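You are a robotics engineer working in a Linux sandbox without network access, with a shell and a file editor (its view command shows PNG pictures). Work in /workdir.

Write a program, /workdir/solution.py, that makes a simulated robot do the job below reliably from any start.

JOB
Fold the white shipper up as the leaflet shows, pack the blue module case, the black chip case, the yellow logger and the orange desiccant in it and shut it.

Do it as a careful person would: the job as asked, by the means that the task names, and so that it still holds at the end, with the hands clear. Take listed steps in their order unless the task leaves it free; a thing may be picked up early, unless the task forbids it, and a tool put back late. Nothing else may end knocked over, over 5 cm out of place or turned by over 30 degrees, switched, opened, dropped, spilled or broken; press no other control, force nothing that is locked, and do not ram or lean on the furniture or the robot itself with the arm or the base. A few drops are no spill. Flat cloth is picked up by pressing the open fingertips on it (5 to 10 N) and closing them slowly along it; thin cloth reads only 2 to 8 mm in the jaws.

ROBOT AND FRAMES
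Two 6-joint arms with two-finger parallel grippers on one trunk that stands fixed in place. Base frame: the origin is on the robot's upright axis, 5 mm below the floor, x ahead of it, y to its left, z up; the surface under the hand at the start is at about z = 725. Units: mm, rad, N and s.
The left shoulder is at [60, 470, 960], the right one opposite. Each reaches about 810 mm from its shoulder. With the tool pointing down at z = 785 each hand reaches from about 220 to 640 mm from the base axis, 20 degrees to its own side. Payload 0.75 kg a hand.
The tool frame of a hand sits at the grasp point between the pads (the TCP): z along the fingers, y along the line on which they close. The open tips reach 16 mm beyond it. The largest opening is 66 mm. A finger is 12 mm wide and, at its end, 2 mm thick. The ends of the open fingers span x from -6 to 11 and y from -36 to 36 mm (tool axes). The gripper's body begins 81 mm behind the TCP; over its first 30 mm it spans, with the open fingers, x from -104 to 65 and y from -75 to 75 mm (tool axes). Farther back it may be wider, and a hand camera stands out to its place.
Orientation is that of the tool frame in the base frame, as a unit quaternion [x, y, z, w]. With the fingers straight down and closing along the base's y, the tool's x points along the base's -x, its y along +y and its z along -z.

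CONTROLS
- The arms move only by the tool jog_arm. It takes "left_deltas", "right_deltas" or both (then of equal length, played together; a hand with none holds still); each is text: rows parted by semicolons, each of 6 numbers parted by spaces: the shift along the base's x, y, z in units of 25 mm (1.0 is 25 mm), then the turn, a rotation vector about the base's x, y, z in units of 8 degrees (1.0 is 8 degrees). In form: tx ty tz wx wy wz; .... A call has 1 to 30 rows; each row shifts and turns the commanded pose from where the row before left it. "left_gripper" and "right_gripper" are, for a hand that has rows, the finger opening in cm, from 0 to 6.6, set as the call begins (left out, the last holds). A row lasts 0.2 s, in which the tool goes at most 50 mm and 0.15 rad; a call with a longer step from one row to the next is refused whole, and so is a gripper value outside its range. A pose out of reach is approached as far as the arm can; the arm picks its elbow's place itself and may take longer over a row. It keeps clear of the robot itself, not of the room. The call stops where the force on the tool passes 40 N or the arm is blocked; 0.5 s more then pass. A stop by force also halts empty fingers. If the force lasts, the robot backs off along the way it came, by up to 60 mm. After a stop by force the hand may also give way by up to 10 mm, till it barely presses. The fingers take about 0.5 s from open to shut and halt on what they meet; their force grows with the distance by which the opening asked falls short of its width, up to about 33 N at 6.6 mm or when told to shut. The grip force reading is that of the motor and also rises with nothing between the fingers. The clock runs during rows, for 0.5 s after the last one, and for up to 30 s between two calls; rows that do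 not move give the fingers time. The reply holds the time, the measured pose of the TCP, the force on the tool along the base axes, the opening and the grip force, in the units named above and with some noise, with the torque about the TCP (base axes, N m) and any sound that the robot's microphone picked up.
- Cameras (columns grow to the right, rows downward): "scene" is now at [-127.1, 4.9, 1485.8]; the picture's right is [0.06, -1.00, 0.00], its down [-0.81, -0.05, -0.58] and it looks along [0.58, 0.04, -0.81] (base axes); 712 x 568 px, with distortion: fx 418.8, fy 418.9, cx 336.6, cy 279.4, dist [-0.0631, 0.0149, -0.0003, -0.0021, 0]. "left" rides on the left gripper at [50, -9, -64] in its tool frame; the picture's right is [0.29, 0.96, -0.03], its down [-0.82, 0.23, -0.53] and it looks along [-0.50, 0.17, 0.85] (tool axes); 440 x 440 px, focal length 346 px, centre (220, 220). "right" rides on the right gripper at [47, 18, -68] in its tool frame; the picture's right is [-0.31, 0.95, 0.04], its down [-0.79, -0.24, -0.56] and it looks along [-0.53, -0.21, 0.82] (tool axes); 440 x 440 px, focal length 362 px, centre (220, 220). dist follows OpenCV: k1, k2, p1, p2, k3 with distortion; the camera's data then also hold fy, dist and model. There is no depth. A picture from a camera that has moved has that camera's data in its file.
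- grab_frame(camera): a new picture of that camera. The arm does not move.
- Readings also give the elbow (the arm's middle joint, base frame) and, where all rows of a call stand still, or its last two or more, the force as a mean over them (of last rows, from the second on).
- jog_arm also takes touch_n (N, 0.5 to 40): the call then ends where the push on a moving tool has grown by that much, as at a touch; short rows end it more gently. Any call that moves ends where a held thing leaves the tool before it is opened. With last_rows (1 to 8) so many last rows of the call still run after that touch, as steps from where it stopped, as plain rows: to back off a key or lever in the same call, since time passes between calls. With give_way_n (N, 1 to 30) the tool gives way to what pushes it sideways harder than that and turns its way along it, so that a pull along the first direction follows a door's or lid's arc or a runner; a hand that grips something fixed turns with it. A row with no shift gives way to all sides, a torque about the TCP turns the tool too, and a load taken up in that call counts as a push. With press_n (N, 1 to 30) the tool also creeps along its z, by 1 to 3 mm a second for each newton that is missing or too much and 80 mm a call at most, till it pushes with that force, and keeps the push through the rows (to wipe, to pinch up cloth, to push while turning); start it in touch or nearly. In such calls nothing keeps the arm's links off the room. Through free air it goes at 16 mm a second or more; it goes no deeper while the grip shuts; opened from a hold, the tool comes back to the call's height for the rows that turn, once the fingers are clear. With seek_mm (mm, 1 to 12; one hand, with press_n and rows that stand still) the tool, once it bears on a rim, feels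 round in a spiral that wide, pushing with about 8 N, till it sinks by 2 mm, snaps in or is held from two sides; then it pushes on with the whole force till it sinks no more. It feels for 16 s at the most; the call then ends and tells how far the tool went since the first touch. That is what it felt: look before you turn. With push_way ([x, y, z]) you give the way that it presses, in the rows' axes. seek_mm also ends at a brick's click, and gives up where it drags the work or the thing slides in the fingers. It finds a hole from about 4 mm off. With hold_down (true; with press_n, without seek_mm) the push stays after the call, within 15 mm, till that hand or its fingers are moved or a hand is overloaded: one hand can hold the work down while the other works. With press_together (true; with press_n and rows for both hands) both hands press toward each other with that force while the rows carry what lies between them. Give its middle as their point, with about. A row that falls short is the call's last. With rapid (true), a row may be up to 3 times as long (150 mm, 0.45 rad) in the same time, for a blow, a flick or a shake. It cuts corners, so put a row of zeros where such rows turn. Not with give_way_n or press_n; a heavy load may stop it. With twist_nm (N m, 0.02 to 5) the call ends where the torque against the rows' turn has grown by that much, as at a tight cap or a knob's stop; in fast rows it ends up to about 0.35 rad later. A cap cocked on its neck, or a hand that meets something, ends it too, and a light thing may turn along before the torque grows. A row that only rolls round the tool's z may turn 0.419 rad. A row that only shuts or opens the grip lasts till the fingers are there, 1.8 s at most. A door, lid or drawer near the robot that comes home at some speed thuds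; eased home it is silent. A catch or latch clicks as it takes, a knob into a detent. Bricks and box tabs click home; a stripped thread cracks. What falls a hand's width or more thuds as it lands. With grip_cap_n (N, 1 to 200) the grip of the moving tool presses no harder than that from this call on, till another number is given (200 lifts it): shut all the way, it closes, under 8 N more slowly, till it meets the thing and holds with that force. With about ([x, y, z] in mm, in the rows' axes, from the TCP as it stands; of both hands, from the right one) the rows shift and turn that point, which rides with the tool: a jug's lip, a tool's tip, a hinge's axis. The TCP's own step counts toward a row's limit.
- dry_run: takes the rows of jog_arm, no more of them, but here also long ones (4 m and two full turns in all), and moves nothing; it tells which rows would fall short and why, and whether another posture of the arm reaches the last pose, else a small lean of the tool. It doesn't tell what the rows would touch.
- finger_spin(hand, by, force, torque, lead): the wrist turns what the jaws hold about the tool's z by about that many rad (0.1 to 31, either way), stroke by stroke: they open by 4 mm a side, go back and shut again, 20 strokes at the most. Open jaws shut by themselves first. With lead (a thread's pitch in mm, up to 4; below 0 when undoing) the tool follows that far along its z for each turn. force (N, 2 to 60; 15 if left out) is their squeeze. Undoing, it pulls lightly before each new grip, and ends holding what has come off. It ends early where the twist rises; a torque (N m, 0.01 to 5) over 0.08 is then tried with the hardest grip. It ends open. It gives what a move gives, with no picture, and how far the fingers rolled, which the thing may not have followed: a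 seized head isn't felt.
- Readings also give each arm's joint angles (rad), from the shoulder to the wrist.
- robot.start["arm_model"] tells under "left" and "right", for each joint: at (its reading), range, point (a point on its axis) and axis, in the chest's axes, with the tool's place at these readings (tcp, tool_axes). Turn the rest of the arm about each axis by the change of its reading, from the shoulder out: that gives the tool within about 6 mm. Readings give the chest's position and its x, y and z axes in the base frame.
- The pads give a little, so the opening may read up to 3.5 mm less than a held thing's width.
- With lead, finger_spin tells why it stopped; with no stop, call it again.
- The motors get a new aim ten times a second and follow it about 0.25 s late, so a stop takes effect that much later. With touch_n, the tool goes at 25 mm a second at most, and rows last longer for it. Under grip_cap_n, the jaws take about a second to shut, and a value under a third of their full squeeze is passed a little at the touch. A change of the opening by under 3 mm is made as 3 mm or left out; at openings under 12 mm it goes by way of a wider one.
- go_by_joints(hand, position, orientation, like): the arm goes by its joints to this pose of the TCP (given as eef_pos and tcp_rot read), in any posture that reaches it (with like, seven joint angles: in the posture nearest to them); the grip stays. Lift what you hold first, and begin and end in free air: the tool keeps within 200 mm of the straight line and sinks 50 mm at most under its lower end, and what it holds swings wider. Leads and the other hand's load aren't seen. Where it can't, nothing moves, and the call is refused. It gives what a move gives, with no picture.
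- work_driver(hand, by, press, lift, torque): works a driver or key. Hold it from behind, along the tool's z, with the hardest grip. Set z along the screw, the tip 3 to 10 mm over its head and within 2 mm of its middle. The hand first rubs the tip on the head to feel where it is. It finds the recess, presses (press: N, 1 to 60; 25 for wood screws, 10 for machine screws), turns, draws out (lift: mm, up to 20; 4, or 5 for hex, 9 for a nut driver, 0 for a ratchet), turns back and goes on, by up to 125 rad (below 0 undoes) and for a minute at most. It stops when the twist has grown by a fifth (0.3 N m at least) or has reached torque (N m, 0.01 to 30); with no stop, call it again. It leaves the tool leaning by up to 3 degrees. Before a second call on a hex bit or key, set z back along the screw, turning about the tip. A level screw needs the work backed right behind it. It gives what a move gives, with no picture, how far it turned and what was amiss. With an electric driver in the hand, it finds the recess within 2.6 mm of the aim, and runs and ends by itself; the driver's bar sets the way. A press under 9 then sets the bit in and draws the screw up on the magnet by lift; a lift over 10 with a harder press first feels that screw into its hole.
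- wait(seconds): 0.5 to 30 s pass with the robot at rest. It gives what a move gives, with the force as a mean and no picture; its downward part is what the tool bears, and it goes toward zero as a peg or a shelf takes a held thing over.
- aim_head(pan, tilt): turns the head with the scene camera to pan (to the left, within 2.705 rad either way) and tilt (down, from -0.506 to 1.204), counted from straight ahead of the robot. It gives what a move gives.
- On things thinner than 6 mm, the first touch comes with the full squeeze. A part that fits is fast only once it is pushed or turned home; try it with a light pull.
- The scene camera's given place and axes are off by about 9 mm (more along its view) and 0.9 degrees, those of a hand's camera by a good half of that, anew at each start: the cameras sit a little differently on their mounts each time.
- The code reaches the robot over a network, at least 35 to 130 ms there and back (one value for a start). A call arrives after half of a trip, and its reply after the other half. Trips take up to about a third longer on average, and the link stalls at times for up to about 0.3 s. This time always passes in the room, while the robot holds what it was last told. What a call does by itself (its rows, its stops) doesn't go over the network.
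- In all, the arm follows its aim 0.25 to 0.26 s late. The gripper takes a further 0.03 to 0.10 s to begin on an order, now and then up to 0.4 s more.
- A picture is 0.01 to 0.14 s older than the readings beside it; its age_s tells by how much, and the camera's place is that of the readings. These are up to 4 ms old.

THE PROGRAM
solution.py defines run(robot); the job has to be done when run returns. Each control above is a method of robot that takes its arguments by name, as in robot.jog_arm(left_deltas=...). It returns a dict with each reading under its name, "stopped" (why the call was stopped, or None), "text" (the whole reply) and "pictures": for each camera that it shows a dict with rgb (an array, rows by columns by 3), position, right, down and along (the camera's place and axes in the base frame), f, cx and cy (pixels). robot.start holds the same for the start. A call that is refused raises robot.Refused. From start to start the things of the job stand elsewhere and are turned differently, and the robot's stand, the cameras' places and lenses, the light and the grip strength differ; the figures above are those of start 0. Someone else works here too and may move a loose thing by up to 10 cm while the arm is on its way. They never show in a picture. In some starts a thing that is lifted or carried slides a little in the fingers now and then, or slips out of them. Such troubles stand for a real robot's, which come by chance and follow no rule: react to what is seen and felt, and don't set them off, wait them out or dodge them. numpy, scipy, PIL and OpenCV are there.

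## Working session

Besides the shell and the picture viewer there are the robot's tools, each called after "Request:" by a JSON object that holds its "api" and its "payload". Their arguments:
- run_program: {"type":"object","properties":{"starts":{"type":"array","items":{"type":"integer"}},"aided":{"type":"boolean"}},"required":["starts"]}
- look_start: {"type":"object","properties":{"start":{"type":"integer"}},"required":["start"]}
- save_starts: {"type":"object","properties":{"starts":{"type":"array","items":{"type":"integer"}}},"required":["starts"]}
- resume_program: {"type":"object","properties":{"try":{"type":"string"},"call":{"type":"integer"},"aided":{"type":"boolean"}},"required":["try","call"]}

Start 0 reads:
clock: 0.0
left_eef_pos: [330.2, 123.7, 1051.7]
left_tcp_rot: [0.002, 1.0, 0.006, -0.006]
left_ft_force: [-0.7, -0.2, 0.8]
left_moment: [0.02, 0.02, -0.01]
left_gripper_width: 66.0
left_grip_force: 0.1
left_joint angles: [0.908, 0.291, 0.0, 1.208, 0.002, 1.66, 0.902]
left_elbow: [147.9, 357.0, 1230.1]
right_eef_pos: [421.7, -236.5, 997.3]
right_tcp_rot: [-0.002, 1.0, -0.005, -0.007]
right_ft_force: [-0.4, 0.5, 0.4]
right_moment: [-0.01, 0.02, -0.03]
right_gripper_width: 66.0
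right_grip_force: 0.0
right_joint angles: [0.574, 0.265, 0.0, 1.429, -0.002, 1.464, 0.569]
right_elbow: [173.9, -395.9, 1233.8]
chest position: [0.0, 0.1, 959.9]
chest axes: [[1.0, 0.0, 0.0], [0.0, 1.0, 0.0], [0.0, 0.0, 1.0]]
head pan, tilt: [0.061, 0.951]
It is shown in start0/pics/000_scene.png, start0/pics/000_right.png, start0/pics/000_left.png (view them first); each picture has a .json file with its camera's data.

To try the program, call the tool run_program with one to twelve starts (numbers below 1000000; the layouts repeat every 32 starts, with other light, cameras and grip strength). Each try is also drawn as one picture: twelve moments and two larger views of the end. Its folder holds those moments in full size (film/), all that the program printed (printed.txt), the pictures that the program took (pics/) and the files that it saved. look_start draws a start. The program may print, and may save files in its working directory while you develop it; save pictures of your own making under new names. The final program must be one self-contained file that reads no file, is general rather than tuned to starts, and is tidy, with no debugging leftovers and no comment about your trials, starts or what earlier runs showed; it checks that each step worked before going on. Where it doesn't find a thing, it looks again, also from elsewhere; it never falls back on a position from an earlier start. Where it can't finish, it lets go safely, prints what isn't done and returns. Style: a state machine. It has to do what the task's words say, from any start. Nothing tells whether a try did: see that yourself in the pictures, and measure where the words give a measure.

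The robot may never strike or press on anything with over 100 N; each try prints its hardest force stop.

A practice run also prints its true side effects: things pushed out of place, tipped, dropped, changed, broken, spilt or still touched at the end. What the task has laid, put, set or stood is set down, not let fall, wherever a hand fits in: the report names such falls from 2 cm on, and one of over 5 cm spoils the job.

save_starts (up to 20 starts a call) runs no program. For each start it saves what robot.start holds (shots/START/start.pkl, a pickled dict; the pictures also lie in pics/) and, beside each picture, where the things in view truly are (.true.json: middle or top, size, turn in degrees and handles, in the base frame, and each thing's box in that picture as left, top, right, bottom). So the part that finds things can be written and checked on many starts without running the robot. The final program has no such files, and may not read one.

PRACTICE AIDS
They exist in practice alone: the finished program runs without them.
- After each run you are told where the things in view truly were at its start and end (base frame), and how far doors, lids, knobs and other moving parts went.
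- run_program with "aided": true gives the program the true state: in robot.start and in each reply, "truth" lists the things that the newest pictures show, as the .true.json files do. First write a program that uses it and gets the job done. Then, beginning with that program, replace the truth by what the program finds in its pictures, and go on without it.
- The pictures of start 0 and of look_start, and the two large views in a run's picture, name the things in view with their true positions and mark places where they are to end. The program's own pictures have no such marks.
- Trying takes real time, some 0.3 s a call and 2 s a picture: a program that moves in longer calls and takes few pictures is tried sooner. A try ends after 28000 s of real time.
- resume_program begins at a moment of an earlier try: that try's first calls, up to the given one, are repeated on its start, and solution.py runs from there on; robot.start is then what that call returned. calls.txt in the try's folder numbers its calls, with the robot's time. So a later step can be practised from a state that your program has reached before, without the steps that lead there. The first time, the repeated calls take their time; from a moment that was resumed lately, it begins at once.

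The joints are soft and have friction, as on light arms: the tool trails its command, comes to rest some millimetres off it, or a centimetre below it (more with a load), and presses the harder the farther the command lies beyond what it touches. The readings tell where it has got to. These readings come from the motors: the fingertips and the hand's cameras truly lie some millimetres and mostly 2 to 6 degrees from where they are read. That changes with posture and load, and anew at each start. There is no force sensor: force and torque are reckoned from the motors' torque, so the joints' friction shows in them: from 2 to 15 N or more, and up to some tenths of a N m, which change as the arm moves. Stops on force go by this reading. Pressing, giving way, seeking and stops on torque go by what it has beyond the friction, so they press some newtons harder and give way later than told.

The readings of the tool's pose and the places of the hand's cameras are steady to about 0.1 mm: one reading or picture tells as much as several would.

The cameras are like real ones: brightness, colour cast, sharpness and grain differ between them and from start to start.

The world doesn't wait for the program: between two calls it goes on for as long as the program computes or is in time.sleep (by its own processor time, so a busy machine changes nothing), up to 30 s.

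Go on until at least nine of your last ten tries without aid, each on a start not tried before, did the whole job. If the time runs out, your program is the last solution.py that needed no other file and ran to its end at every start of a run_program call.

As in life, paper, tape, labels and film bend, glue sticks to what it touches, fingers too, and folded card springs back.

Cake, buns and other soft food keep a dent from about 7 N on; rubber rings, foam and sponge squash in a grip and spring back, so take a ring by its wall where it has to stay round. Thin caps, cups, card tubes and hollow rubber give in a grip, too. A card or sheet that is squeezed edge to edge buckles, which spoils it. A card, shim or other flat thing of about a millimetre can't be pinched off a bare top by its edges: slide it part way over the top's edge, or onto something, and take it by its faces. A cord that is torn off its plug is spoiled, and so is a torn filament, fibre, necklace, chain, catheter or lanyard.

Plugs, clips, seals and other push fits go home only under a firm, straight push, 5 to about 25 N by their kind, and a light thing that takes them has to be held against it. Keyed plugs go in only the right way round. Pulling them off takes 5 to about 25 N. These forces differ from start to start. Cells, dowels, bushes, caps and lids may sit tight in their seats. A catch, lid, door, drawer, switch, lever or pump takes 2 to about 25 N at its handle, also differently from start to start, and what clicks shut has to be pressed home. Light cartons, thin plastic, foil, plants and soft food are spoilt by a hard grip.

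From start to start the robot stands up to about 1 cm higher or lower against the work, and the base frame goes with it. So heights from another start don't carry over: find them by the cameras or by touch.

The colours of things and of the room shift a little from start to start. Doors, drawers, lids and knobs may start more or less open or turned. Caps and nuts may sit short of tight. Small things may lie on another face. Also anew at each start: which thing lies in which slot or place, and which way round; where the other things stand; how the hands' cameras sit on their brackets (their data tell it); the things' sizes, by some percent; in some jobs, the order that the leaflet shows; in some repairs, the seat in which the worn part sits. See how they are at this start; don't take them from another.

```bash
cd /workdir; ls -laR . | head -60; for f in start0/pics/*.json; do echo $f; cat $f; echo; done; nproc; free -g
```

```text
.:
total 16
drwxr-xr-x  4 agent agent 4096 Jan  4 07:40 .
drwxr-xr-x 22 root  root  4096 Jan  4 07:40 ..
drwxr-xr-x  2 agent agent 4096 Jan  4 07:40 pics
drwxr-xr-x  3 agent agent 4096 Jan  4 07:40 start0

./pics:
total 8
drwxr-xr-x 2 agent agent 4096 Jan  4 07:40 .
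drwxr-xr-x 4 agent agent 4096 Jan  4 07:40 ..

./start0:
total 12
drwxr-xr-x 3 agent agent 4096 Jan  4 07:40 .
drwxr-xr-x 4 agent agent 4096 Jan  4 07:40 ..
drwxr-xr-x 2 agent agent 4096 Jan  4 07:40 pics

./start0/pics:
total 1016
drwxr-xr-x 2 agent agent   4096 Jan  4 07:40 .
drwxr-xr-x 3 agent agent   4096 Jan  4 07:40 ..
-rw-r--r-- 1 agent agent    196 Jan  1  1970 000_left.json
-rw-r--r-- 1 agent agent 236081 Jan  1  1970 000_left.png
-rw-r--r-- 1 agent agent    199 Jan  1  1970 000_right.json
-rw-r--r-- 1 agent agent 274554 Jan  1  1970 000_right.png
-rw-r--r-- 1 agent agent    274 Jan  1  1970 000_scene.json
-rw-r--r-- 1 agent agent 500198 Jan  1  1970 000_scene.png
start0/pics/000_left.json
{"position": [280.2, 113.7, 1116.7], "right": [-0.2846, 0.9577, 0.0414], "down": [0.8239, 0.2224, 0.5213], "along": [0.4901, 0.1825, -0.8524], "f": 346.3, "cx": 220.0, "cy": 220.0, "age_s": 0.044}
start0/pics/000_right.json
{"position": [376.5, -218.0, 1066.4], "right": [0.3088, 0.9494, -0.0567], "down": [0.8004, -0.2272, 0.5546], "along": [0.5137, -0.2166, -0.8301], "f": 362.4, "cx": 220.0, "cy": 220.0, "age_s": 0.021}
start0/pics/000_scene.json
{"position": [-127.1, 4.9, 1485.8], "right": [0.061, -0.9981, 0.0], "down": [-0.8127, -0.0497, -0.5805], "along": [0.5795, 0.0354, -0.8142], "f": 418.8, "cx": 336.6, "cy": 279.4, "fy": 418.9, "dist": [-0.0631, 0.0149, -0.0003, -0.0021, 0], "model": "radial", "age_s": 0.034}
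2
               total        used        free      shared  buff/cache   available
Mem:               3           0           3           0           0           3
Swap:              0           0           0
```

View /workdir/start0/pics/000_scene.png

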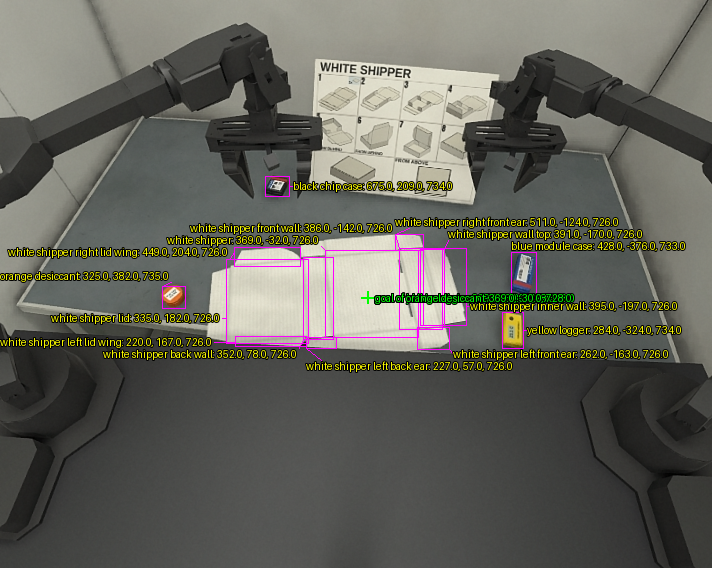

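View /workdir/start0/pics/000_right.png

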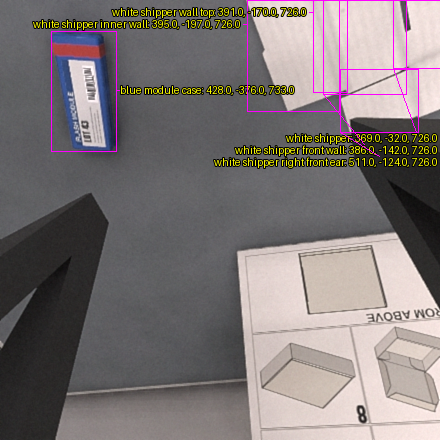

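View /workdir/start0/pics/000_left.png

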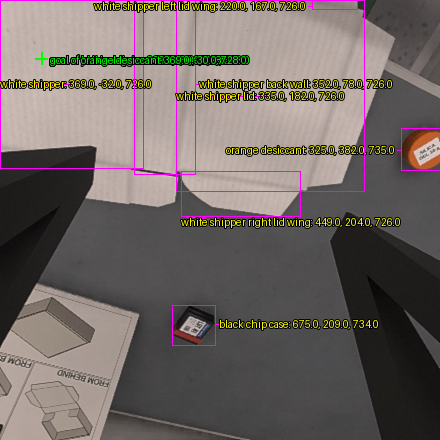

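Request:
{"api": "save_starts", "payload": {"starts": [0,1,2,3,4,5,6,7,8,9,10,11,12,13,14,15]}}

```text
shots/0: start.pkl, pics/000_scene.true.json, pics/000_right.true.json, pics/000_left.true.json
shots/1: start.pkl, pics/000_scene.true.json, pics/000_right.true.json, pics/000_left.true.json
shots/2: start.pkl, pics/000_scene.true.json, pics/000_right.true.json, pics/000_left.true.json
shots/3: start.pkl, pics/000_scene.true.json, pics/000_right.true.json, pics/000_left.true.json
shots/4: start.pkl, pics/000_scene.true.json, pics/000_right.true.json, pics/000_left.true.json
shots/5: start.pkl, pics/000_scene.true.json, pics/000_right.true.json, pics/000_left.true.json
shots/6: start.pkl, pics/000_scene.true.json, pics/000_right.true.json, pics/000_left.true.json
shots/7: start.pkl, pics/000_scene.true.json, pics/000_right.true.json, pics/000_left.true.json
shots/8: start.pkl, pics/000_scene.true.json, pics/000_right.true.json, pics/000_left.true.json
shots/9: start.pkl, pics/000_scene.true.json, pics/000_right.true.json, pics/000_left.true.json
shots/10: start.pkl, pics/000_scene.true.json, pics/000_right.true.json, pics/000_left.true.json
shots/11: start.pkl, pics/000_scene.true.json, pics/000_right.true.json, pics/000_left.true.json
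shots/12: start.pkl, pics/000_scene.true.json, pics/000_right.true.json, pics/000_left.true.json
shots/13: start.pkl, pics/000_scene.true.json, pics/000_right.true.json, pics/000_left.true.json
shots/14: start.pkl, pics/000_scene.true.json, pics/000_right.true.json, pics/000_left.true.json
shots/15: start.pkl, pics/000_scene.true.json, pics/000_right.true.json, pics/000_left.true.json
```

```bash
cd /workdir; ls -R shots/0; cat shots/0/pics/000_scene.true.json; python3 -c "
import pickle
s=pickle.load(open('shots/0/start.pkl','rb'))
for k,v in s.items():
    if k!='pictures': print(k, v)
print({k:{kk:(vv if kk!='rgb' else vv.shape) for kk,vv in v.items()} for k,v in s['pictures'].items()})
"; python3 -V; pip list 2>/dev/null
```

```text
shots/0:
pics
start.pkl

shots/0/pics:
000_left.json
000_left.png
000_left.true.json
000_right.json
000_right.png
000_right.true.json
000_scene.json
000_scene.png
000_scene.true.json
{"time_s": 0.0, "things": [{"name": "white shipper", "centre": [369.0, -32.0, 726.0], "size": [203.0, 173.0, 3.0], "yaw": 9.0, "tilt": 0, "foot_top_z": [725.0, 728.0], "box": [325, 250, 418, 337]}, {"name": "blue module case", "centre": [428.0, -376.0, 733.0], "size": [100.0, 38.0, 18.0], "yaw": 161.0, "tilt": 0, "foot_top_z": [725.0, 742.0], "box": [511, 252, 536, 295]}, {"name": "white shipper inside", "top": [369.0, -30.0, 728.0], "size": [176.0, 136.0], "yaw": 9.0}, {"name": "black chip case", "centre": [675.0, 209.0, 734.0], "size": [54.0, 45.0, 18.0], "yaw": -13.0, "tilt": 0, "foot_top_z": [725.0, 743.0], "box": [265, 176, 289, 196]}, {"name": "yellow logger", "centre": [284.0, -324.0, 734.0], "size": [72.0, 38.0, 19.0], "yaw": -10.0, "tilt": 0, "foot_top_z": [725.0, 744.0], "box": [502, 312, 523, 348]}, {"name": "orange desiccant", "centre": [325.0,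 382.0, 735.0], "size": [44.0, 44.0, 21.0], "yaw": 145.0, "tilt": 0, "foot_top_z": [725.0, 745.0], "box": [162, 286, 185, 308]}, {"name": "white shipper inner wall", "centre": [395.0, -197.0, 726.0], "handles": [[397.0, -213.0, 726.0]], "moves": "turns", "axis": [-0.99, -0.16, 0.0], "pivot": [391.0, -173.0, 726.0], "now": -0.0, "shut_open": [90.0, 0.0], "box": [423, 248, 466, 325]}, {"name": "white shipper wall top", "centre": [391.0, -170.0, 726.0], "moves": "turns", "axis": [-0.99, -0.16, 0.0], "pivot": [390.0, -166.0, 726.0], "now": -0.0, "shut_open": [90.0, 0.0], "box": [420, 249, 444, 325]}, {"name": "white shipper front wall", "centre": [386.0, -142.0, 726.0], "moves": "turns", "axis": [-0.99, -0.16, 0.0], "pivot": [382.0, -118.0, 726.0], "now": -0.0, "shut_open": [90.0, 0.0], "box": [399, 248, 442, 329]}, {"name": "white shipper right front ear", "centre": [511.0, -124.0, 726.0], "handles": [[510.0, -147.0, 726.0]], "moves": "turns", "axis": [-0.99, -0.16, 0.0], "pivot": [507.0, -95.0, 726.0], "now": -0.0, "shut_open": [90.0, 0.0], "box": [395, 234, 423, 250]}, {"name": "white shipper left front ear", "centre": [262.0, -163.0, 726.0], "handles": [[275.0, -184.0, 726.0]], "moves": "turns", "axis": [-0.99, -0.16, 0.0], "pivot": [257.0, -134.0, 726.0], "now": -0.0, "shut_open": [90.0, 0.0], "box": [417, 327, 449, 349]}, {"name": "white shipper back wall", "centre": [352.0, 78.0, 726.0], "moves": "turns", "axis": [0.99, 0.16, 0.0], "pivot": [355.0, 53.0, 726.0], "now": -0.0, "shut_open": [90.0, 0.0], "box": [303, 257, 333, 339]}, {"name": "white shipper lid", "centre": [335.0, 182.0, 726.0], "moves": "turns", "axis": [0.99, 0.16, 0.0], "pivot": [348.0, 102.0, 726.0], "now": -0.0, "shut_open": [90.0, 0.0], "box": [226, 259, 308, 343]}, {"name": "white shipper left lid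 wing", "centre": [220.0, 167.0, 726.0], "handles": [[204.0, 176.0, 726.0]], "moves": "turns", "axis": [-0.16, 0.99, 0.0], "pivot": [239.0, 167.0, 726.0], "now": 0.0, "shut_open": [90.0, 0.0], "box": [235, 336, 306, 346]}, {"name": "white shipper left back ear", "centre": [227.0, 57.0, 726.0], "handles": [[234.0, 80.0, 726.0]], "moves": "turns", "axis": [0.99, 0.16, 0.0], "pivot": [231.0, 30.0, 726.0], "now": 0.0, "shut_open": [90.0, 0.0], "box": [306, 337, 336, 348]}, {"name": "white shipper right lid wing", "centre": [449.0, 204.0, 726.0], "handles": [[461.0, 217.0, 726.0]], "moves": "turns", "axis": [0.16, -0.99, 0.0], "pivot": [431.0, 198.0, 726.0], "now": 0.0, "shut_open": [90.0, 0.0], "box": [234, 247, 300, 266]}]}stopped None
text clock: 0.0
left_eef_pos: [330.2, 123.7, 1051.7]
left_tcp_rot: [0.002, 1.0, 0.006, -0.006]
left_ft_force: [-0.7, -0.2, 0.8]
left_moment: [0.02, 0.02, -0.01]
left_gripper_width: 66.0
left_grip_force: 0.1
left_joint angles: [0.908, 0.291, 0.0, 1.208, 0.002, 1.66, 0.902]
left_elbow: [147.9, 357.0, 1230.1]
right_eef_pos: [421.7, -236.5, 997.3]
right_tcp_rot: [-0.002, 1.0, -0.005, -0.007]
right_ft_force: [-0.4, 0.5, 0.4]
right_moment: [-0.01, 0.02, -0.03]
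right_gripper_width: 66.0
right_grip_force: 0.0
right_joint angles: [0.574, 0.265, 0.0, 1.429, -0.002, 1.464, 0.569]
right_elbow: [173.9, -395.9, 1233.8]
chest position: [0.0, 0.1, 959.9]
chest axes: [[1.0, 0.0, 0.0], [0.0, 1.0, 0.0], [0.0, 0.0, 1.0]]
head pan, tilt: [0.061, 0.951]
clock 0.0
left_eef_pos [330.2, 123.7, 1051.7]
left_tcp_rot [0.002, 1.0, 0.006, -0.006]
left_ft_force [-0.7, -0.2, 0.8]
left_moment [0.02, 0.02, -0.01]
left_gripper_width 66.0
left_grip_force 0.1
left_joint angles [0.908, 0.291, 0.0, 1.208, 0.002, 1.66, 0.902]
left_elbow [147.9, 357.0, 1230.1]
right_eef_pos [421.7, -236.5, 997.3]
right_tcp_rot [-0.002, 1.0, -0.005, -0.007]
right_ft_force [-0.4, 0.5, 0.4]
right_moment [-0.01, 0.02, -0.03]
right_gripper_width 66.0
right_grip_force 0.0
right_joint angles [0.574, 0.265, 0.0, 1.429, -0.002, 1.464, 0.569]
right_elbow [173.9, -395.9, 1233.8]
chest position [0.0, 0.1, 959.9]
chest axes [[1.0, 0.0, 0.0], [0.0, 1.0, 0.0], [0.0, 0.0, 1.0]]
head pan, tilt [0.061, 0.951]
arm_model {'left': {'at': [0.9074, 0.29199, 0.0, 1.20742, 0.00244, 1.65928, 0.90303], 'range': [[-3.05433, 3.05433], [-1.81514, 1.22173], [0.0, 0.0], [0.03491, 3.10669], [-3.05433, 3.05433], [-1.8326, 2.19911], [-3.05433, 3.05433]], 'point': [[60.0, 470.0, -48.1], [60.0, 470.0, 0.0], [60.0, 470.0, 0.0], [148.3, 357.0, 270.2], [271.1, 199.9, 284.4], [332.6, 121.3, 291.6], [331.3, 122.5, 186.8]], 'axis': [[0.0, 0.0, -1.0], [0.7879, 0.6158, 0.0], [0.0, 0.0, 0.0], [0.7879, 0.6158, 0.0], [-0.6142, 0.7859, -0.0713], [0.788, 0.6157, -0.0025], [0.0125, -0.0119, 0.9999]], 'slides': [False, False, False, False, False, False, False], 'tcp': [330.1, 123.7, 91.8], 'tool_axes': [[-0.9999, 0.0036, 0.0118], [0.0038, 0.9999, 0.0119], [-0.0117, 0.0119, -0.9999]]}, 'right': {'at': [0.57369, 0.26546, 0.0, 1.42855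, -0.0014, 1.46503, 0.5695], 'range': [[-3.05433, 3.05433], [-1.81514, 1.22173], [0.0, 0.0], [0.03491, 3.10669], [-3.05433, 3.05433], [-1.8326, 2.19911], [-3.05433, 3.05433]], 'point': [[60.0, -470.0, -48.0], [60.0, -470.0, 0.0], [60.0, -470.0, 0.0], [174.4, -396.1, 273.9], [341.1, -288.3, 249.3], [424.4, -234.5, 237.0], [423.0, -235.6, 132.3]], 'axis': [[0.0, 0.0, 1.0], [-0.5428, 0.8399, 0.0], [0.0, 0.0, 0.0], [-0.5428, 0.8399, 0.0], [0.8335, 0.5387, -0.1229], [-0.5429, 0.8398, -0.0014], [-0.014, -0.0107, -0.9998]], 'slides': [False, False, False, False, False, False, False], 'tcp': [421.7, -236.6, 37.3], 'tool_axes': [[-0.9999, -0.0036, 0.0132], [-0.0037, 0.9999, -0.0106], [-0.0132, -0.0107, -0.9999]]}}
{'scene': {'position': array([-127.1,    4.9, 1485.8]), 'right': array([ 0.061 , -0.9981,  0.    ]), 'down': array([-0.8127, -0.0497, -0.5805]), 'along': array([ 0.5795,  0.0354, -0.8142]), 'f': 418.8, 'cx': 336.6, 'cy': 279.4, 'fy': 418.9, 'dist': array([-0.0631,  0.0149, -0.0003, -0.0021,  0.    ]), 'model': 'radial', 'age_s': 0.034, 'rgb': (568, 712, 3)}, 'right': {'position': array([ 376.5, -218. , 1066.4]), 'right': array([ 0.3088,  0.9494, -0.0567]), 'down': array([ 0.8004, -0.2272,  0.5546]), 'along': array([ 0.5137, -0.2166, -0.8301]), 'f': 362.4, 'cx': 220.0, 'cy': 220.0, 'age_s': 0.021, 'rgb': (440, 440, 3)}, 'left': {'position': array([ 280.2,  113.7, 1116.7]), 'right': array([-0.2846,  0.9577,  0.0414]), 'down': array([0.8239, 0.2224, 0.5213]), 'along': array([ 0.4901,  0.1825, -0.8524]), 'f': 346.3, 'cx': 220.0, 'cy': 220.0, 'age_s': 0.044, 'rgb': (440, 440, 3)}}
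Python 3.13.15
```

```bash
cd /workdir; mkdir -p v; python3 -c "
import pickle, numpy as np, cv2
from PIL import Image
ims=[pickle.load(open(f'shots/{i}/start.pkl','rb'))['pictures']['scene']['rgb'] for i in range(16)]
print([i.shape for i in ims])
for k in range(4):
  a=[cv2.resize(i,(712,568)) for i in ims[4*k:4*k+4]]
  Image.fromarray(np.vstack([np.hstack(a[:2]),np.hstack(a[2:])])).save(f'v/m{k}.png')
a=ims[0]
Image.fromarray(cv2.resize(a[40:380,190:540],None,fx=4,fy=4,interpolation=cv2.INTER_CUBIC)).save('v/z0.png')
"; python3 -c "
import cv2, scipy, numpy; print(cv2.__version__, scipy.__version__, numpy.__version__)
try:
  import mujoco
except Exception as e: print(e)
try:
  import matplotlib
except Exception as e: print(e)
"; which gcc g++
```

```text
[(568, 712, 3), (568, 712, 3), (568, 712, 3), (568, 712, 3), (568, 712, 3), (568, 712, 3), (568, 712, 3), (568, 712, 3), (568, 712, 3), (568, 712, 3), (568, 712, 3), (568, 712, 3), (568, 712, 3), (568, 712, 3), (568, 712, 3), (568, 712, 3)]
4.12.0 1.16.1 2.3.5
No module named 'matplotlib'which: no gcc in (/usr/local/sbin:/usr/local/bin:/usr/sbin:/usr/bin:/sbin:/bin)
which: no g++ in (/usr/local/sbin:/usr/local/bin:/usr/sbin:/usr/bin:/sbin:/bin)
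```

View /workdir/v/z0.png

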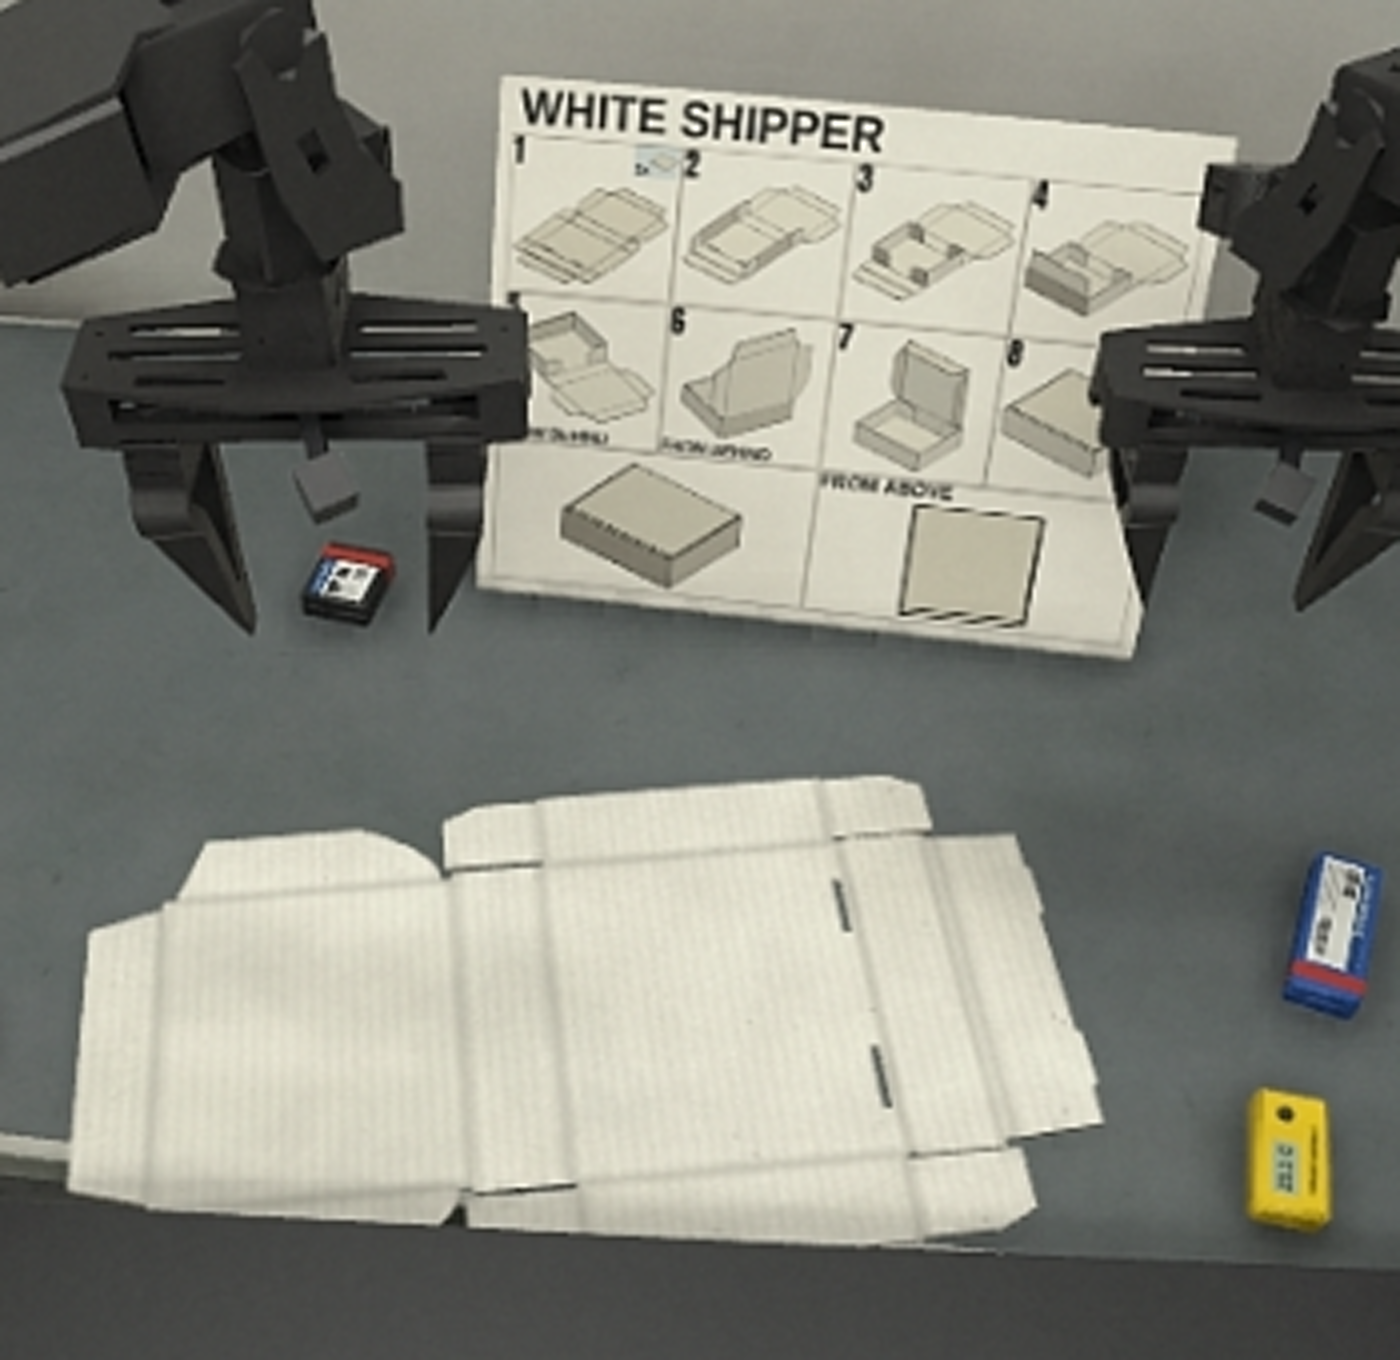

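View /workdir/v/m0.png

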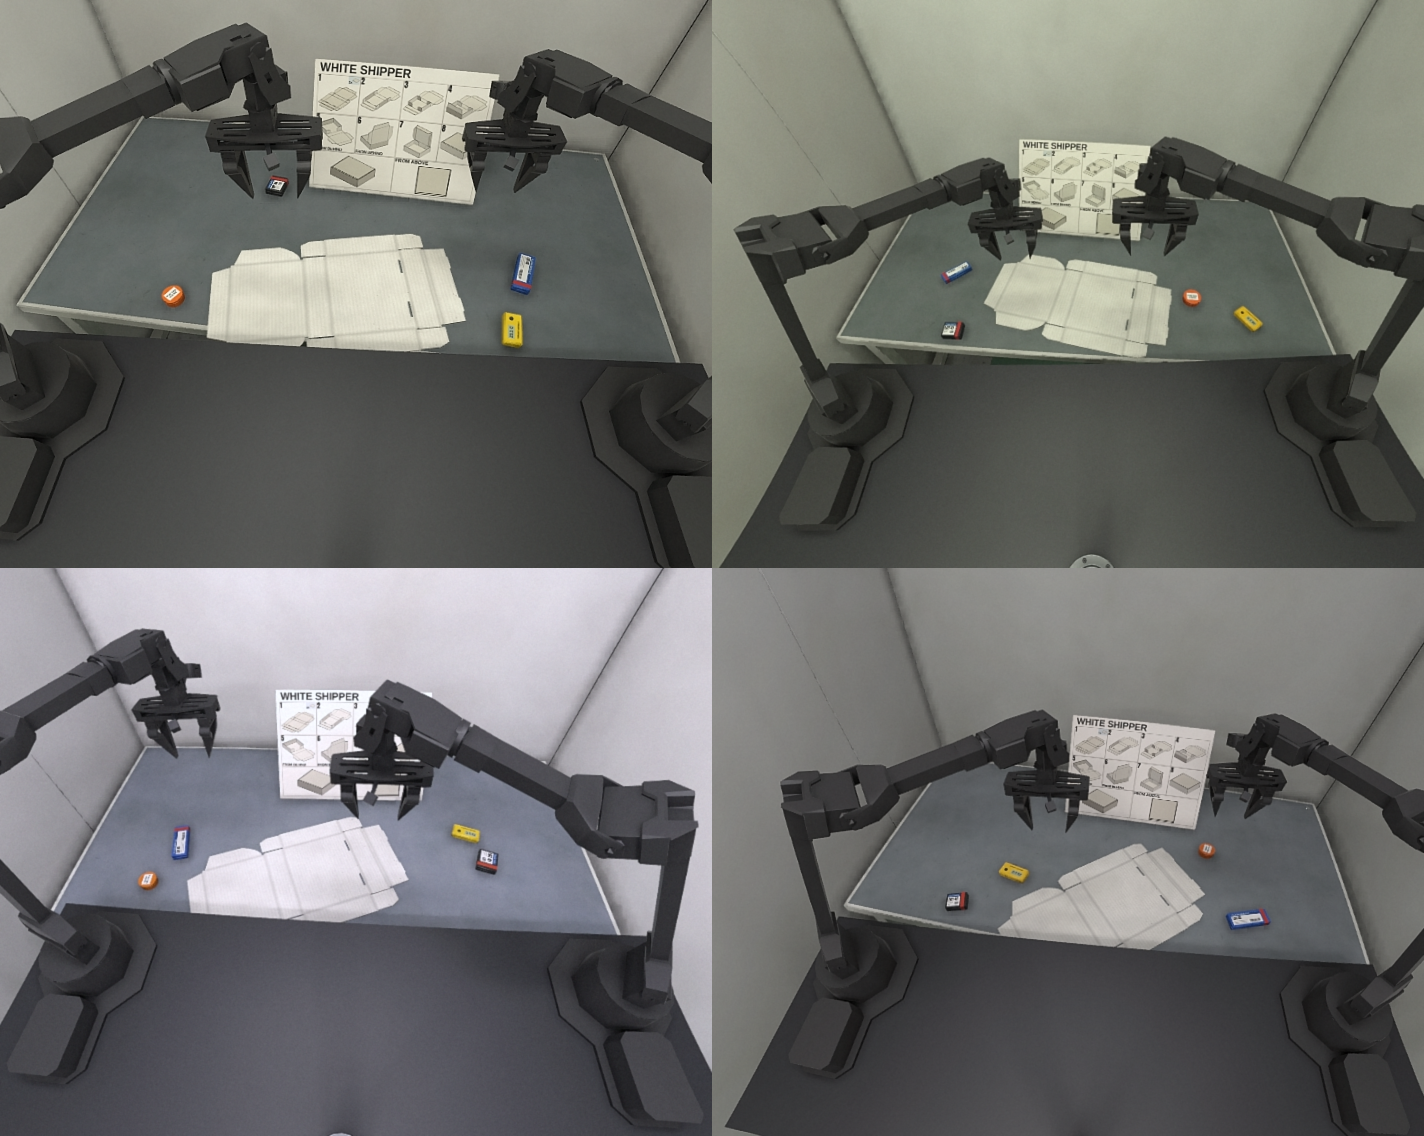

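```bash
cd /workdir; python3 -c "
import json,pickle
for i in range(16):
    d={}
    for c in ['scene','left','right']:
        for t in json.load(open(f'shots/{i}/pics/000_{c}.true.json'))['things']: d[t['name']]=t
    s=pickle.load(open(f'shots/{i}/start.pkl','rb'))
    p=s['pictures']['scene']
    w=d['white shipper']
    print(i,w['centre'],w['size'],w['yaw'],'cam',p['position'],p['f'],s['head pan, tilt'])
    print('     ',[(n.split()[0],d[n]['centre'][:2],d[n]['size'],d[n]['yaw']) for n in d if 'shipper' not in n])
    if i in (1,): 
        for n in d: print('        ',{k:v for k,v in d[n].items() if k!='box'})
" | sed 's/\.0\b//g'
```

```text
0 [369, -32, 726] [203, 173, 3] 9 cam [-127.1    4.9 1485.8] 418.8 [0.061, 0.951]
      [('blue', [428, -376], [100, 38, 18], 161), ('black', [675, 209], [54, 45, 18], -13), ('yellow', [284, -324], [72, 38, 19], -10), ('orange', [325, 382], [44, 44, 21], 145)]
1 [417, -49, 723] [203, 173, 3] -15 cam [-122.8   -1.5 1491. ] 326.6 [-0.017, 0.888]
      [('blue', [543, 409], [94, 36, 16], 127), ('black', [328, 369], [56, 46, 19], -92), ('yellow', [348, -454], [74, 39, 17], 32), ('orange', [423, -309], [50, 50, 19], 84)]
         {'name': 'white shipper', 'centre': [417, -49, 723], 'size': [203, 173, 3], 'yaw': -15, 'tilt': 0, 'foot_top_z': [721, 724]}
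         {'name': 'blue module case', 'centre': [543, 409, 729], 'size': [94, 36, 16], 'yaw': 127, 'tilt': 0, 'foot_top_z': [721, 737]}
         {'name': 'white shipper inside', 'top': [418, -48, 724], 'size': [176, 136], 'yaw': -15}
         {'name': 'black chip case', 'centre': [328, 369, 730], 'size': [56, 46, 19], 'yaw': -92, 'tilt': 0, 'foot_top_z': [721, 740]}
         {'name': 'yellow logger', 'centre': [348, -454, 730], 'size': [74, 39, 17], 'yaw': 32, 'tilt': 0, 'foot_top_z': [721, 739]}
         {'name': 'orange desiccant', 'centre': [423, -309, 730], 'size': [50, 50, 19], 'yaw': 84, 'tilt': 0, 'foot_top_z': [721, 740]}
         {'name': 'white shipper left lid wing', 'centre': [361, 193, 723], 'handles': [[350, 208, 723]], 'moves': 'turns', 'axis': [0.25, 0.97, 0], 'pivot': [378, 185, 723], 'now': 0, 'shut_open': [90, 0]}
         {'name': 'white shipper lid', 'centre': [472, 161, 723], 'moves': 'turns', 'axis': [0.97, -0.25, 0], 'pivot': [452, 82, 723], 'now': 0, 'shut_open': [90, 0]}
         {'name': 'white shipper left back ear', 'centre': [323, 90, 723], 'handles': [[338, 107, 723]], 'moves': 'turns', 'axis': [0.97, -0.25, 0], 'pivot': [316, 63, 723], 'now': 0, 'shut_open': [90, 0]}
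         {'name': 'white shipper back wall', 'centre': [445, 58, 723], 'moves': 'turns', 'axis': [0.97, -0.25, 0], 'pivot': [439, 34, 723], 'now': -0, 'shut_open': [90, 0]}
         {'name': 'white shipper lid flap', 'centre': [498, 259, 723], 'handles': [[501, 271, 723]], 'moves': 'turns', 'axis': [0.97, -0.25, 0], 'pivot': [493, 239, 723], 'now': 0, 'shut_open': [90, 0]}
         {'name': 'white shipper left front ear', 'centre': [267, -126, 723], 'handles': [[271, -151, 723]], 'moves': 'turns', 'axis': [-0.97, 0.25, 0], 'pivot': [274, -98, 723], 'now': -0, 'shut_open': [90, 0]}
         {'name': 'white shipper front wall', 'centre': [389, -157, 723], 'moves': 'turns', 'axis': [-0.97, 0.25, 0], 'pivot': [396, -133, 723], 'now': -0, 'shut_open': [90, 0]}
         {'name': 'white shipper left side', 'centre': [295, -18, 723], 'moves': 'turns', 'axis': [0.25, 0.97, 0], 'pivot': [319, -24, 723], 'now': 0, 'shut_open': [90, 0]}
         {'name': 'white shipper wall top', 'centre': [382, -184, 723], 'moves': 'turns', 'axis': [-0.97, 0.25, 0], 'pivot': [383, -181, 723], 'now': -0, 'shut_open': [90, 0]}
         {'name': 'white shipper right lid wing', 'centre': [585, 135, 723], 'handles': [[602, 142, 723]], 'moves': 'turns', 'axis': [-0.25, -0.97, 0], 'pivot': [566, 136, 723], 'now': 0, 'shut_open': [90, 0]}
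2 [375, 72, 716] [203, 173, 3] 22 cam [-126.1    5.4 1487.1] 358.7 [0.066, 0.935]
      [('blue', [436, 469], [104, 40, 18], 14), ('black', [424, -349], [62, 51, 17], 164), ('yellow', [515, -306], [74, 39, 19], 74), ('orange', [308, 514], [46, 46, 18], 5)]
3 [371, -73, 730] [203, 173, 3] 35 cam [-122.5    7.5 1491.8] 340.2 [0.089, 0.88]
      [('blue', [330, -387], [108, 41, 16], -78), ('black', [306, 377], [55, 46, 18], -78), ('yellow', [416, 246], [78, 41, 19], 72), ('orange', [553, -306], [46, 46, 20], -19)]
4 [457, -125, 727] [203, 173, 3] 35 cam [-114.8  -11.9 1499.7] 365.8 [-0.127, 0.77]
      [('blue', [607, -408], [101, 39, 16], 83), ('black', [489, 293], [61, 51, 18], -96), ('yellow', [392, 414], [78, 41, 17], -62), ('orange', [303, -411], [48, 48, 19], 161)]
5 [448, -92, 726] [203, 173, 3] 33 cam [-123.2    8.8 1491.1] 379 [0.105, 0.887]
      [('blue', [337, 446], [101, 38, 18], -40), ('black', [534, 261], [59, 49, 17], 125), ('yellow', [494, -440], [77, 40, 18], -24), ('orange', [401, -312], [49, 49, 20], -64)]
6 [429, -38, 723] [203, 173, 3] -7 cam [-119.    -3.  1496.4] 390.9 [-0.035, 0.826]
      [('blue', [392, -317], [99, 38, 17], -166), ('black', [481, -437], [61, 50, 19], -106), ('yellow', [481, 470], [72, 38, 17], 26), ('orange', [434, 357], [48, 48, 18], 120)]
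7 [443, -56, 717] [203, 173, 3] 11 cam [-124.4   -2.1 1489. ] 415.3 [-0.026, 0.913]
      [('blue', [545, -388], [97, 37, 16], -109), ('black', [335, 446], [54, 44, 18], 71), ('yellow', [459, -474], [73, 38, 17], 98), ('orange', [458, 402], [48, 48, 18], -28)]
8 [420, -82, 731] [203, 173, 3] -18 cam [-122.    -5.6 1492.2] 367 [-0.065, 0.874]
      [('blue', [435, -424], [105, 40, 17], -140), ('black', [504, 343], [62, 51, 17], 120), ('yellow', [257, -328], [72, 38, 17], -111), ('orange', [567, 418], [46, 46, 19], -78)]
9 [411, -48, 721] [203, 173, 3] 2 cam [-120.1   -3.9 1495. ] 319.8 [-0.045, 0.843]
      [('blue', [406, 456], [96, 36, 17], 25), ('black', [479, -405], [58, 48, 17], 137), ('yellow', [465, 383], [75, 39, 18], 12), ('orange', [338, -381], [47, 47, 18], 18)]
10 [477, 22, 716] [203, 173, 3] 179 cam [-117.7  -11.9 1499.6] 360.3 [-0.133, 0.789]
      [('blue', [531, 472], [93, 35, 18], 70), ('black', [321, -405], [54, 45, 18], -74), ('yellow', [259, -496], [72, 38, 17], -22), ('orange', [506, 309], [48, 48, 20], 175)]
11 [456, -57, 712] [203, 173, 3] 21 cam [-117.7    6.1 1498.7] 394.1 [0.068, 0.799]
      [('blue', [369, -369], [98, 37, 16], 156), ('black', [465, 437], [63, 52, 19], -69), ('yellow', [344, -275], [73, 39, 18], 45), ('orange', [373, 487], [51, 51, 20], 176)]
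12 [386, -87, 723] [203, 173, 3] 19 cam [-128.5   -5.4 1484.2] 308.4 [-0.068, 0.97]
      [('blue', [404, -423], [104, 40, 17], -102), ('black', [314, -321], [59, 48, 17], 47), ('yellow', [530, 392], [81, 43, 17], -131), ('orange', [366, 418], [47, 47, 20], -43)]
13 [426, -8, 718] [203, 173, 3] 14 cam [-131.9   -5.2 1480.8] 304.8 [-0.07, 1.016]
      [('blue', [607, 329], [94, 36, 18], 115), ('black', [533, -327], [60, 49, 17], 43), ('yellow', [341, 376], [74, 39, 19], 55), ('orange', [339, -272], [46, 46, 20], -123)]
14 [447, -83, 726] [203, 173, 3] 26 cam [-115.8    6.  1501.7] 370.2 [0.066, 0.766]
      [('blue', [550, -419], [101, 38, 17], 175), ('black', [404, -373], [60, 49, 17], -85), ('yellow', [511, 321], [74, 39, 17], 140), ('orange', [378, 335], [49, 49, 20], -44)]
15 [403, -52, 713] [203, 173, 3] 22 cam [-145.7    9.4 1469.3] 345.9 [0.152, 1.183]
      [('blue', [353, -425], [105, 40, 17], 161), ('black', [371, -296], [57, 47, 19], 68), ('yellow', [465, 302], [72, 38, 17], 39), ('orange', [393, 429], [51, 51, 18], 62)]
```

View /workdir/v/m1.png

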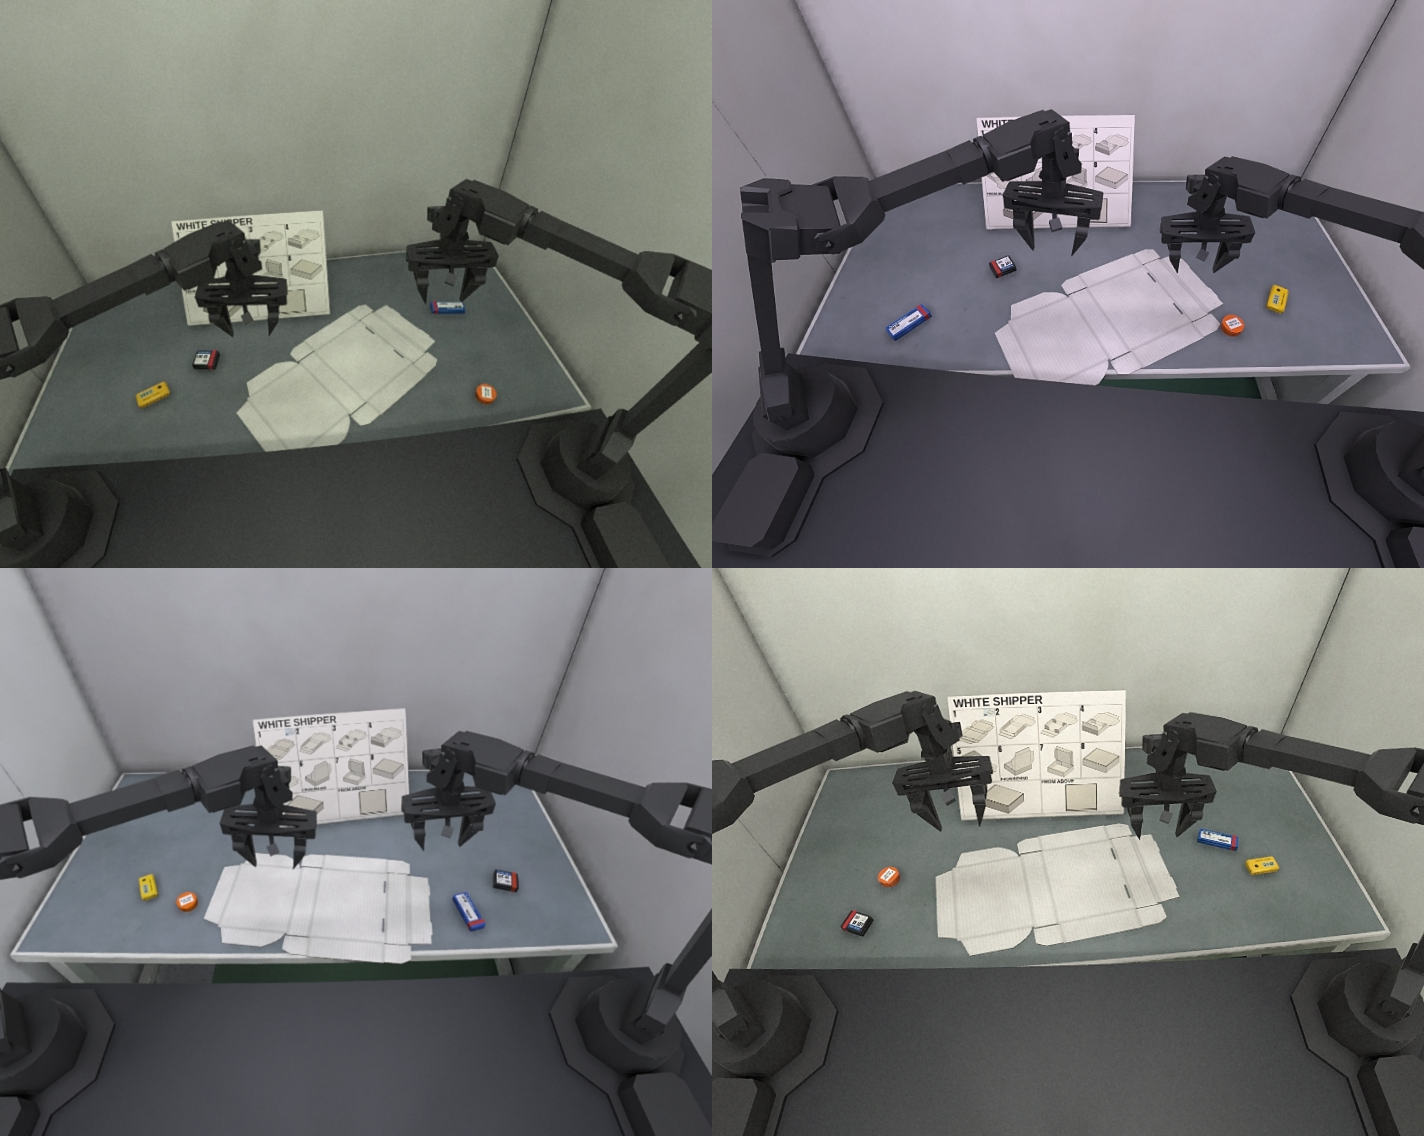

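Request:
{"api": "save_starts", "payload": {"starts": [16,17,18,19,20,21,22,23,24,25,26,27,28,29,30,31]}}

```text
shots/16: start.pkl, pics/000_scene.true.json, pics/000_right.true.json, pics/000_left.true.json
shots/17: start.pkl, pics/000_scene.true.json, pics/000_right.true.json, pics/000_left.true.json
shots/18: start.pkl, pics/000_scene.true.json, pics/000_right.true.json, pics/000_left.true.json
shots/19: start.pkl, pics/000_scene.true.json, pics/000_right.true.json, pics/000_left.true.json
shots/20: start.pkl, pics/000_scene.true.json, pics/000_right.true.json, pics/000_left.true.json
shots/21: start.pkl, pics/000_scene.true.json, pics/000_right.true.json, pics/000_left.true.json
shots/22: start.pkl, pics/000_scene.true.json, pics/000_right.true.json, pics/000_left.true.json
shots/23: start.pkl, pics/000_scene.true.json, pics/000_right.true.json, pics/000_left.true.json
shots/24: start.pkl, pics/000_scene.true.json, pics/000_right.true.json, pics/000_left.true.json
shots/25: start.pkl, pics/000_scene.true.json, pics/000_right.true.json, pics/000_left.true.json
shots/26: start.pkl, pics/000_scene.true.json, pics/000_right.true.json, pics/000_left.true.json
shots/27: start.pkl, pics/000_scene.true.json, pics/000_right.true.json, pics/000_left.true.json
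shots/28: start.pkl, pics/000_scene.true.json, pics/000_right.true.json, pics/000_left.true.json
shots/29: start.pkl, pics/000_scene.true.json, pics/000_right.true.json, pics/000_left.true.json
shots/30: start.pkl, pics/000_scene.true.json, pics/000_right.true.json, pics/000_left.true.json
shots/31: start.pkl, pics/000_scene.true.json, pics/000_right.true.json, pics/000_left.true.json
```

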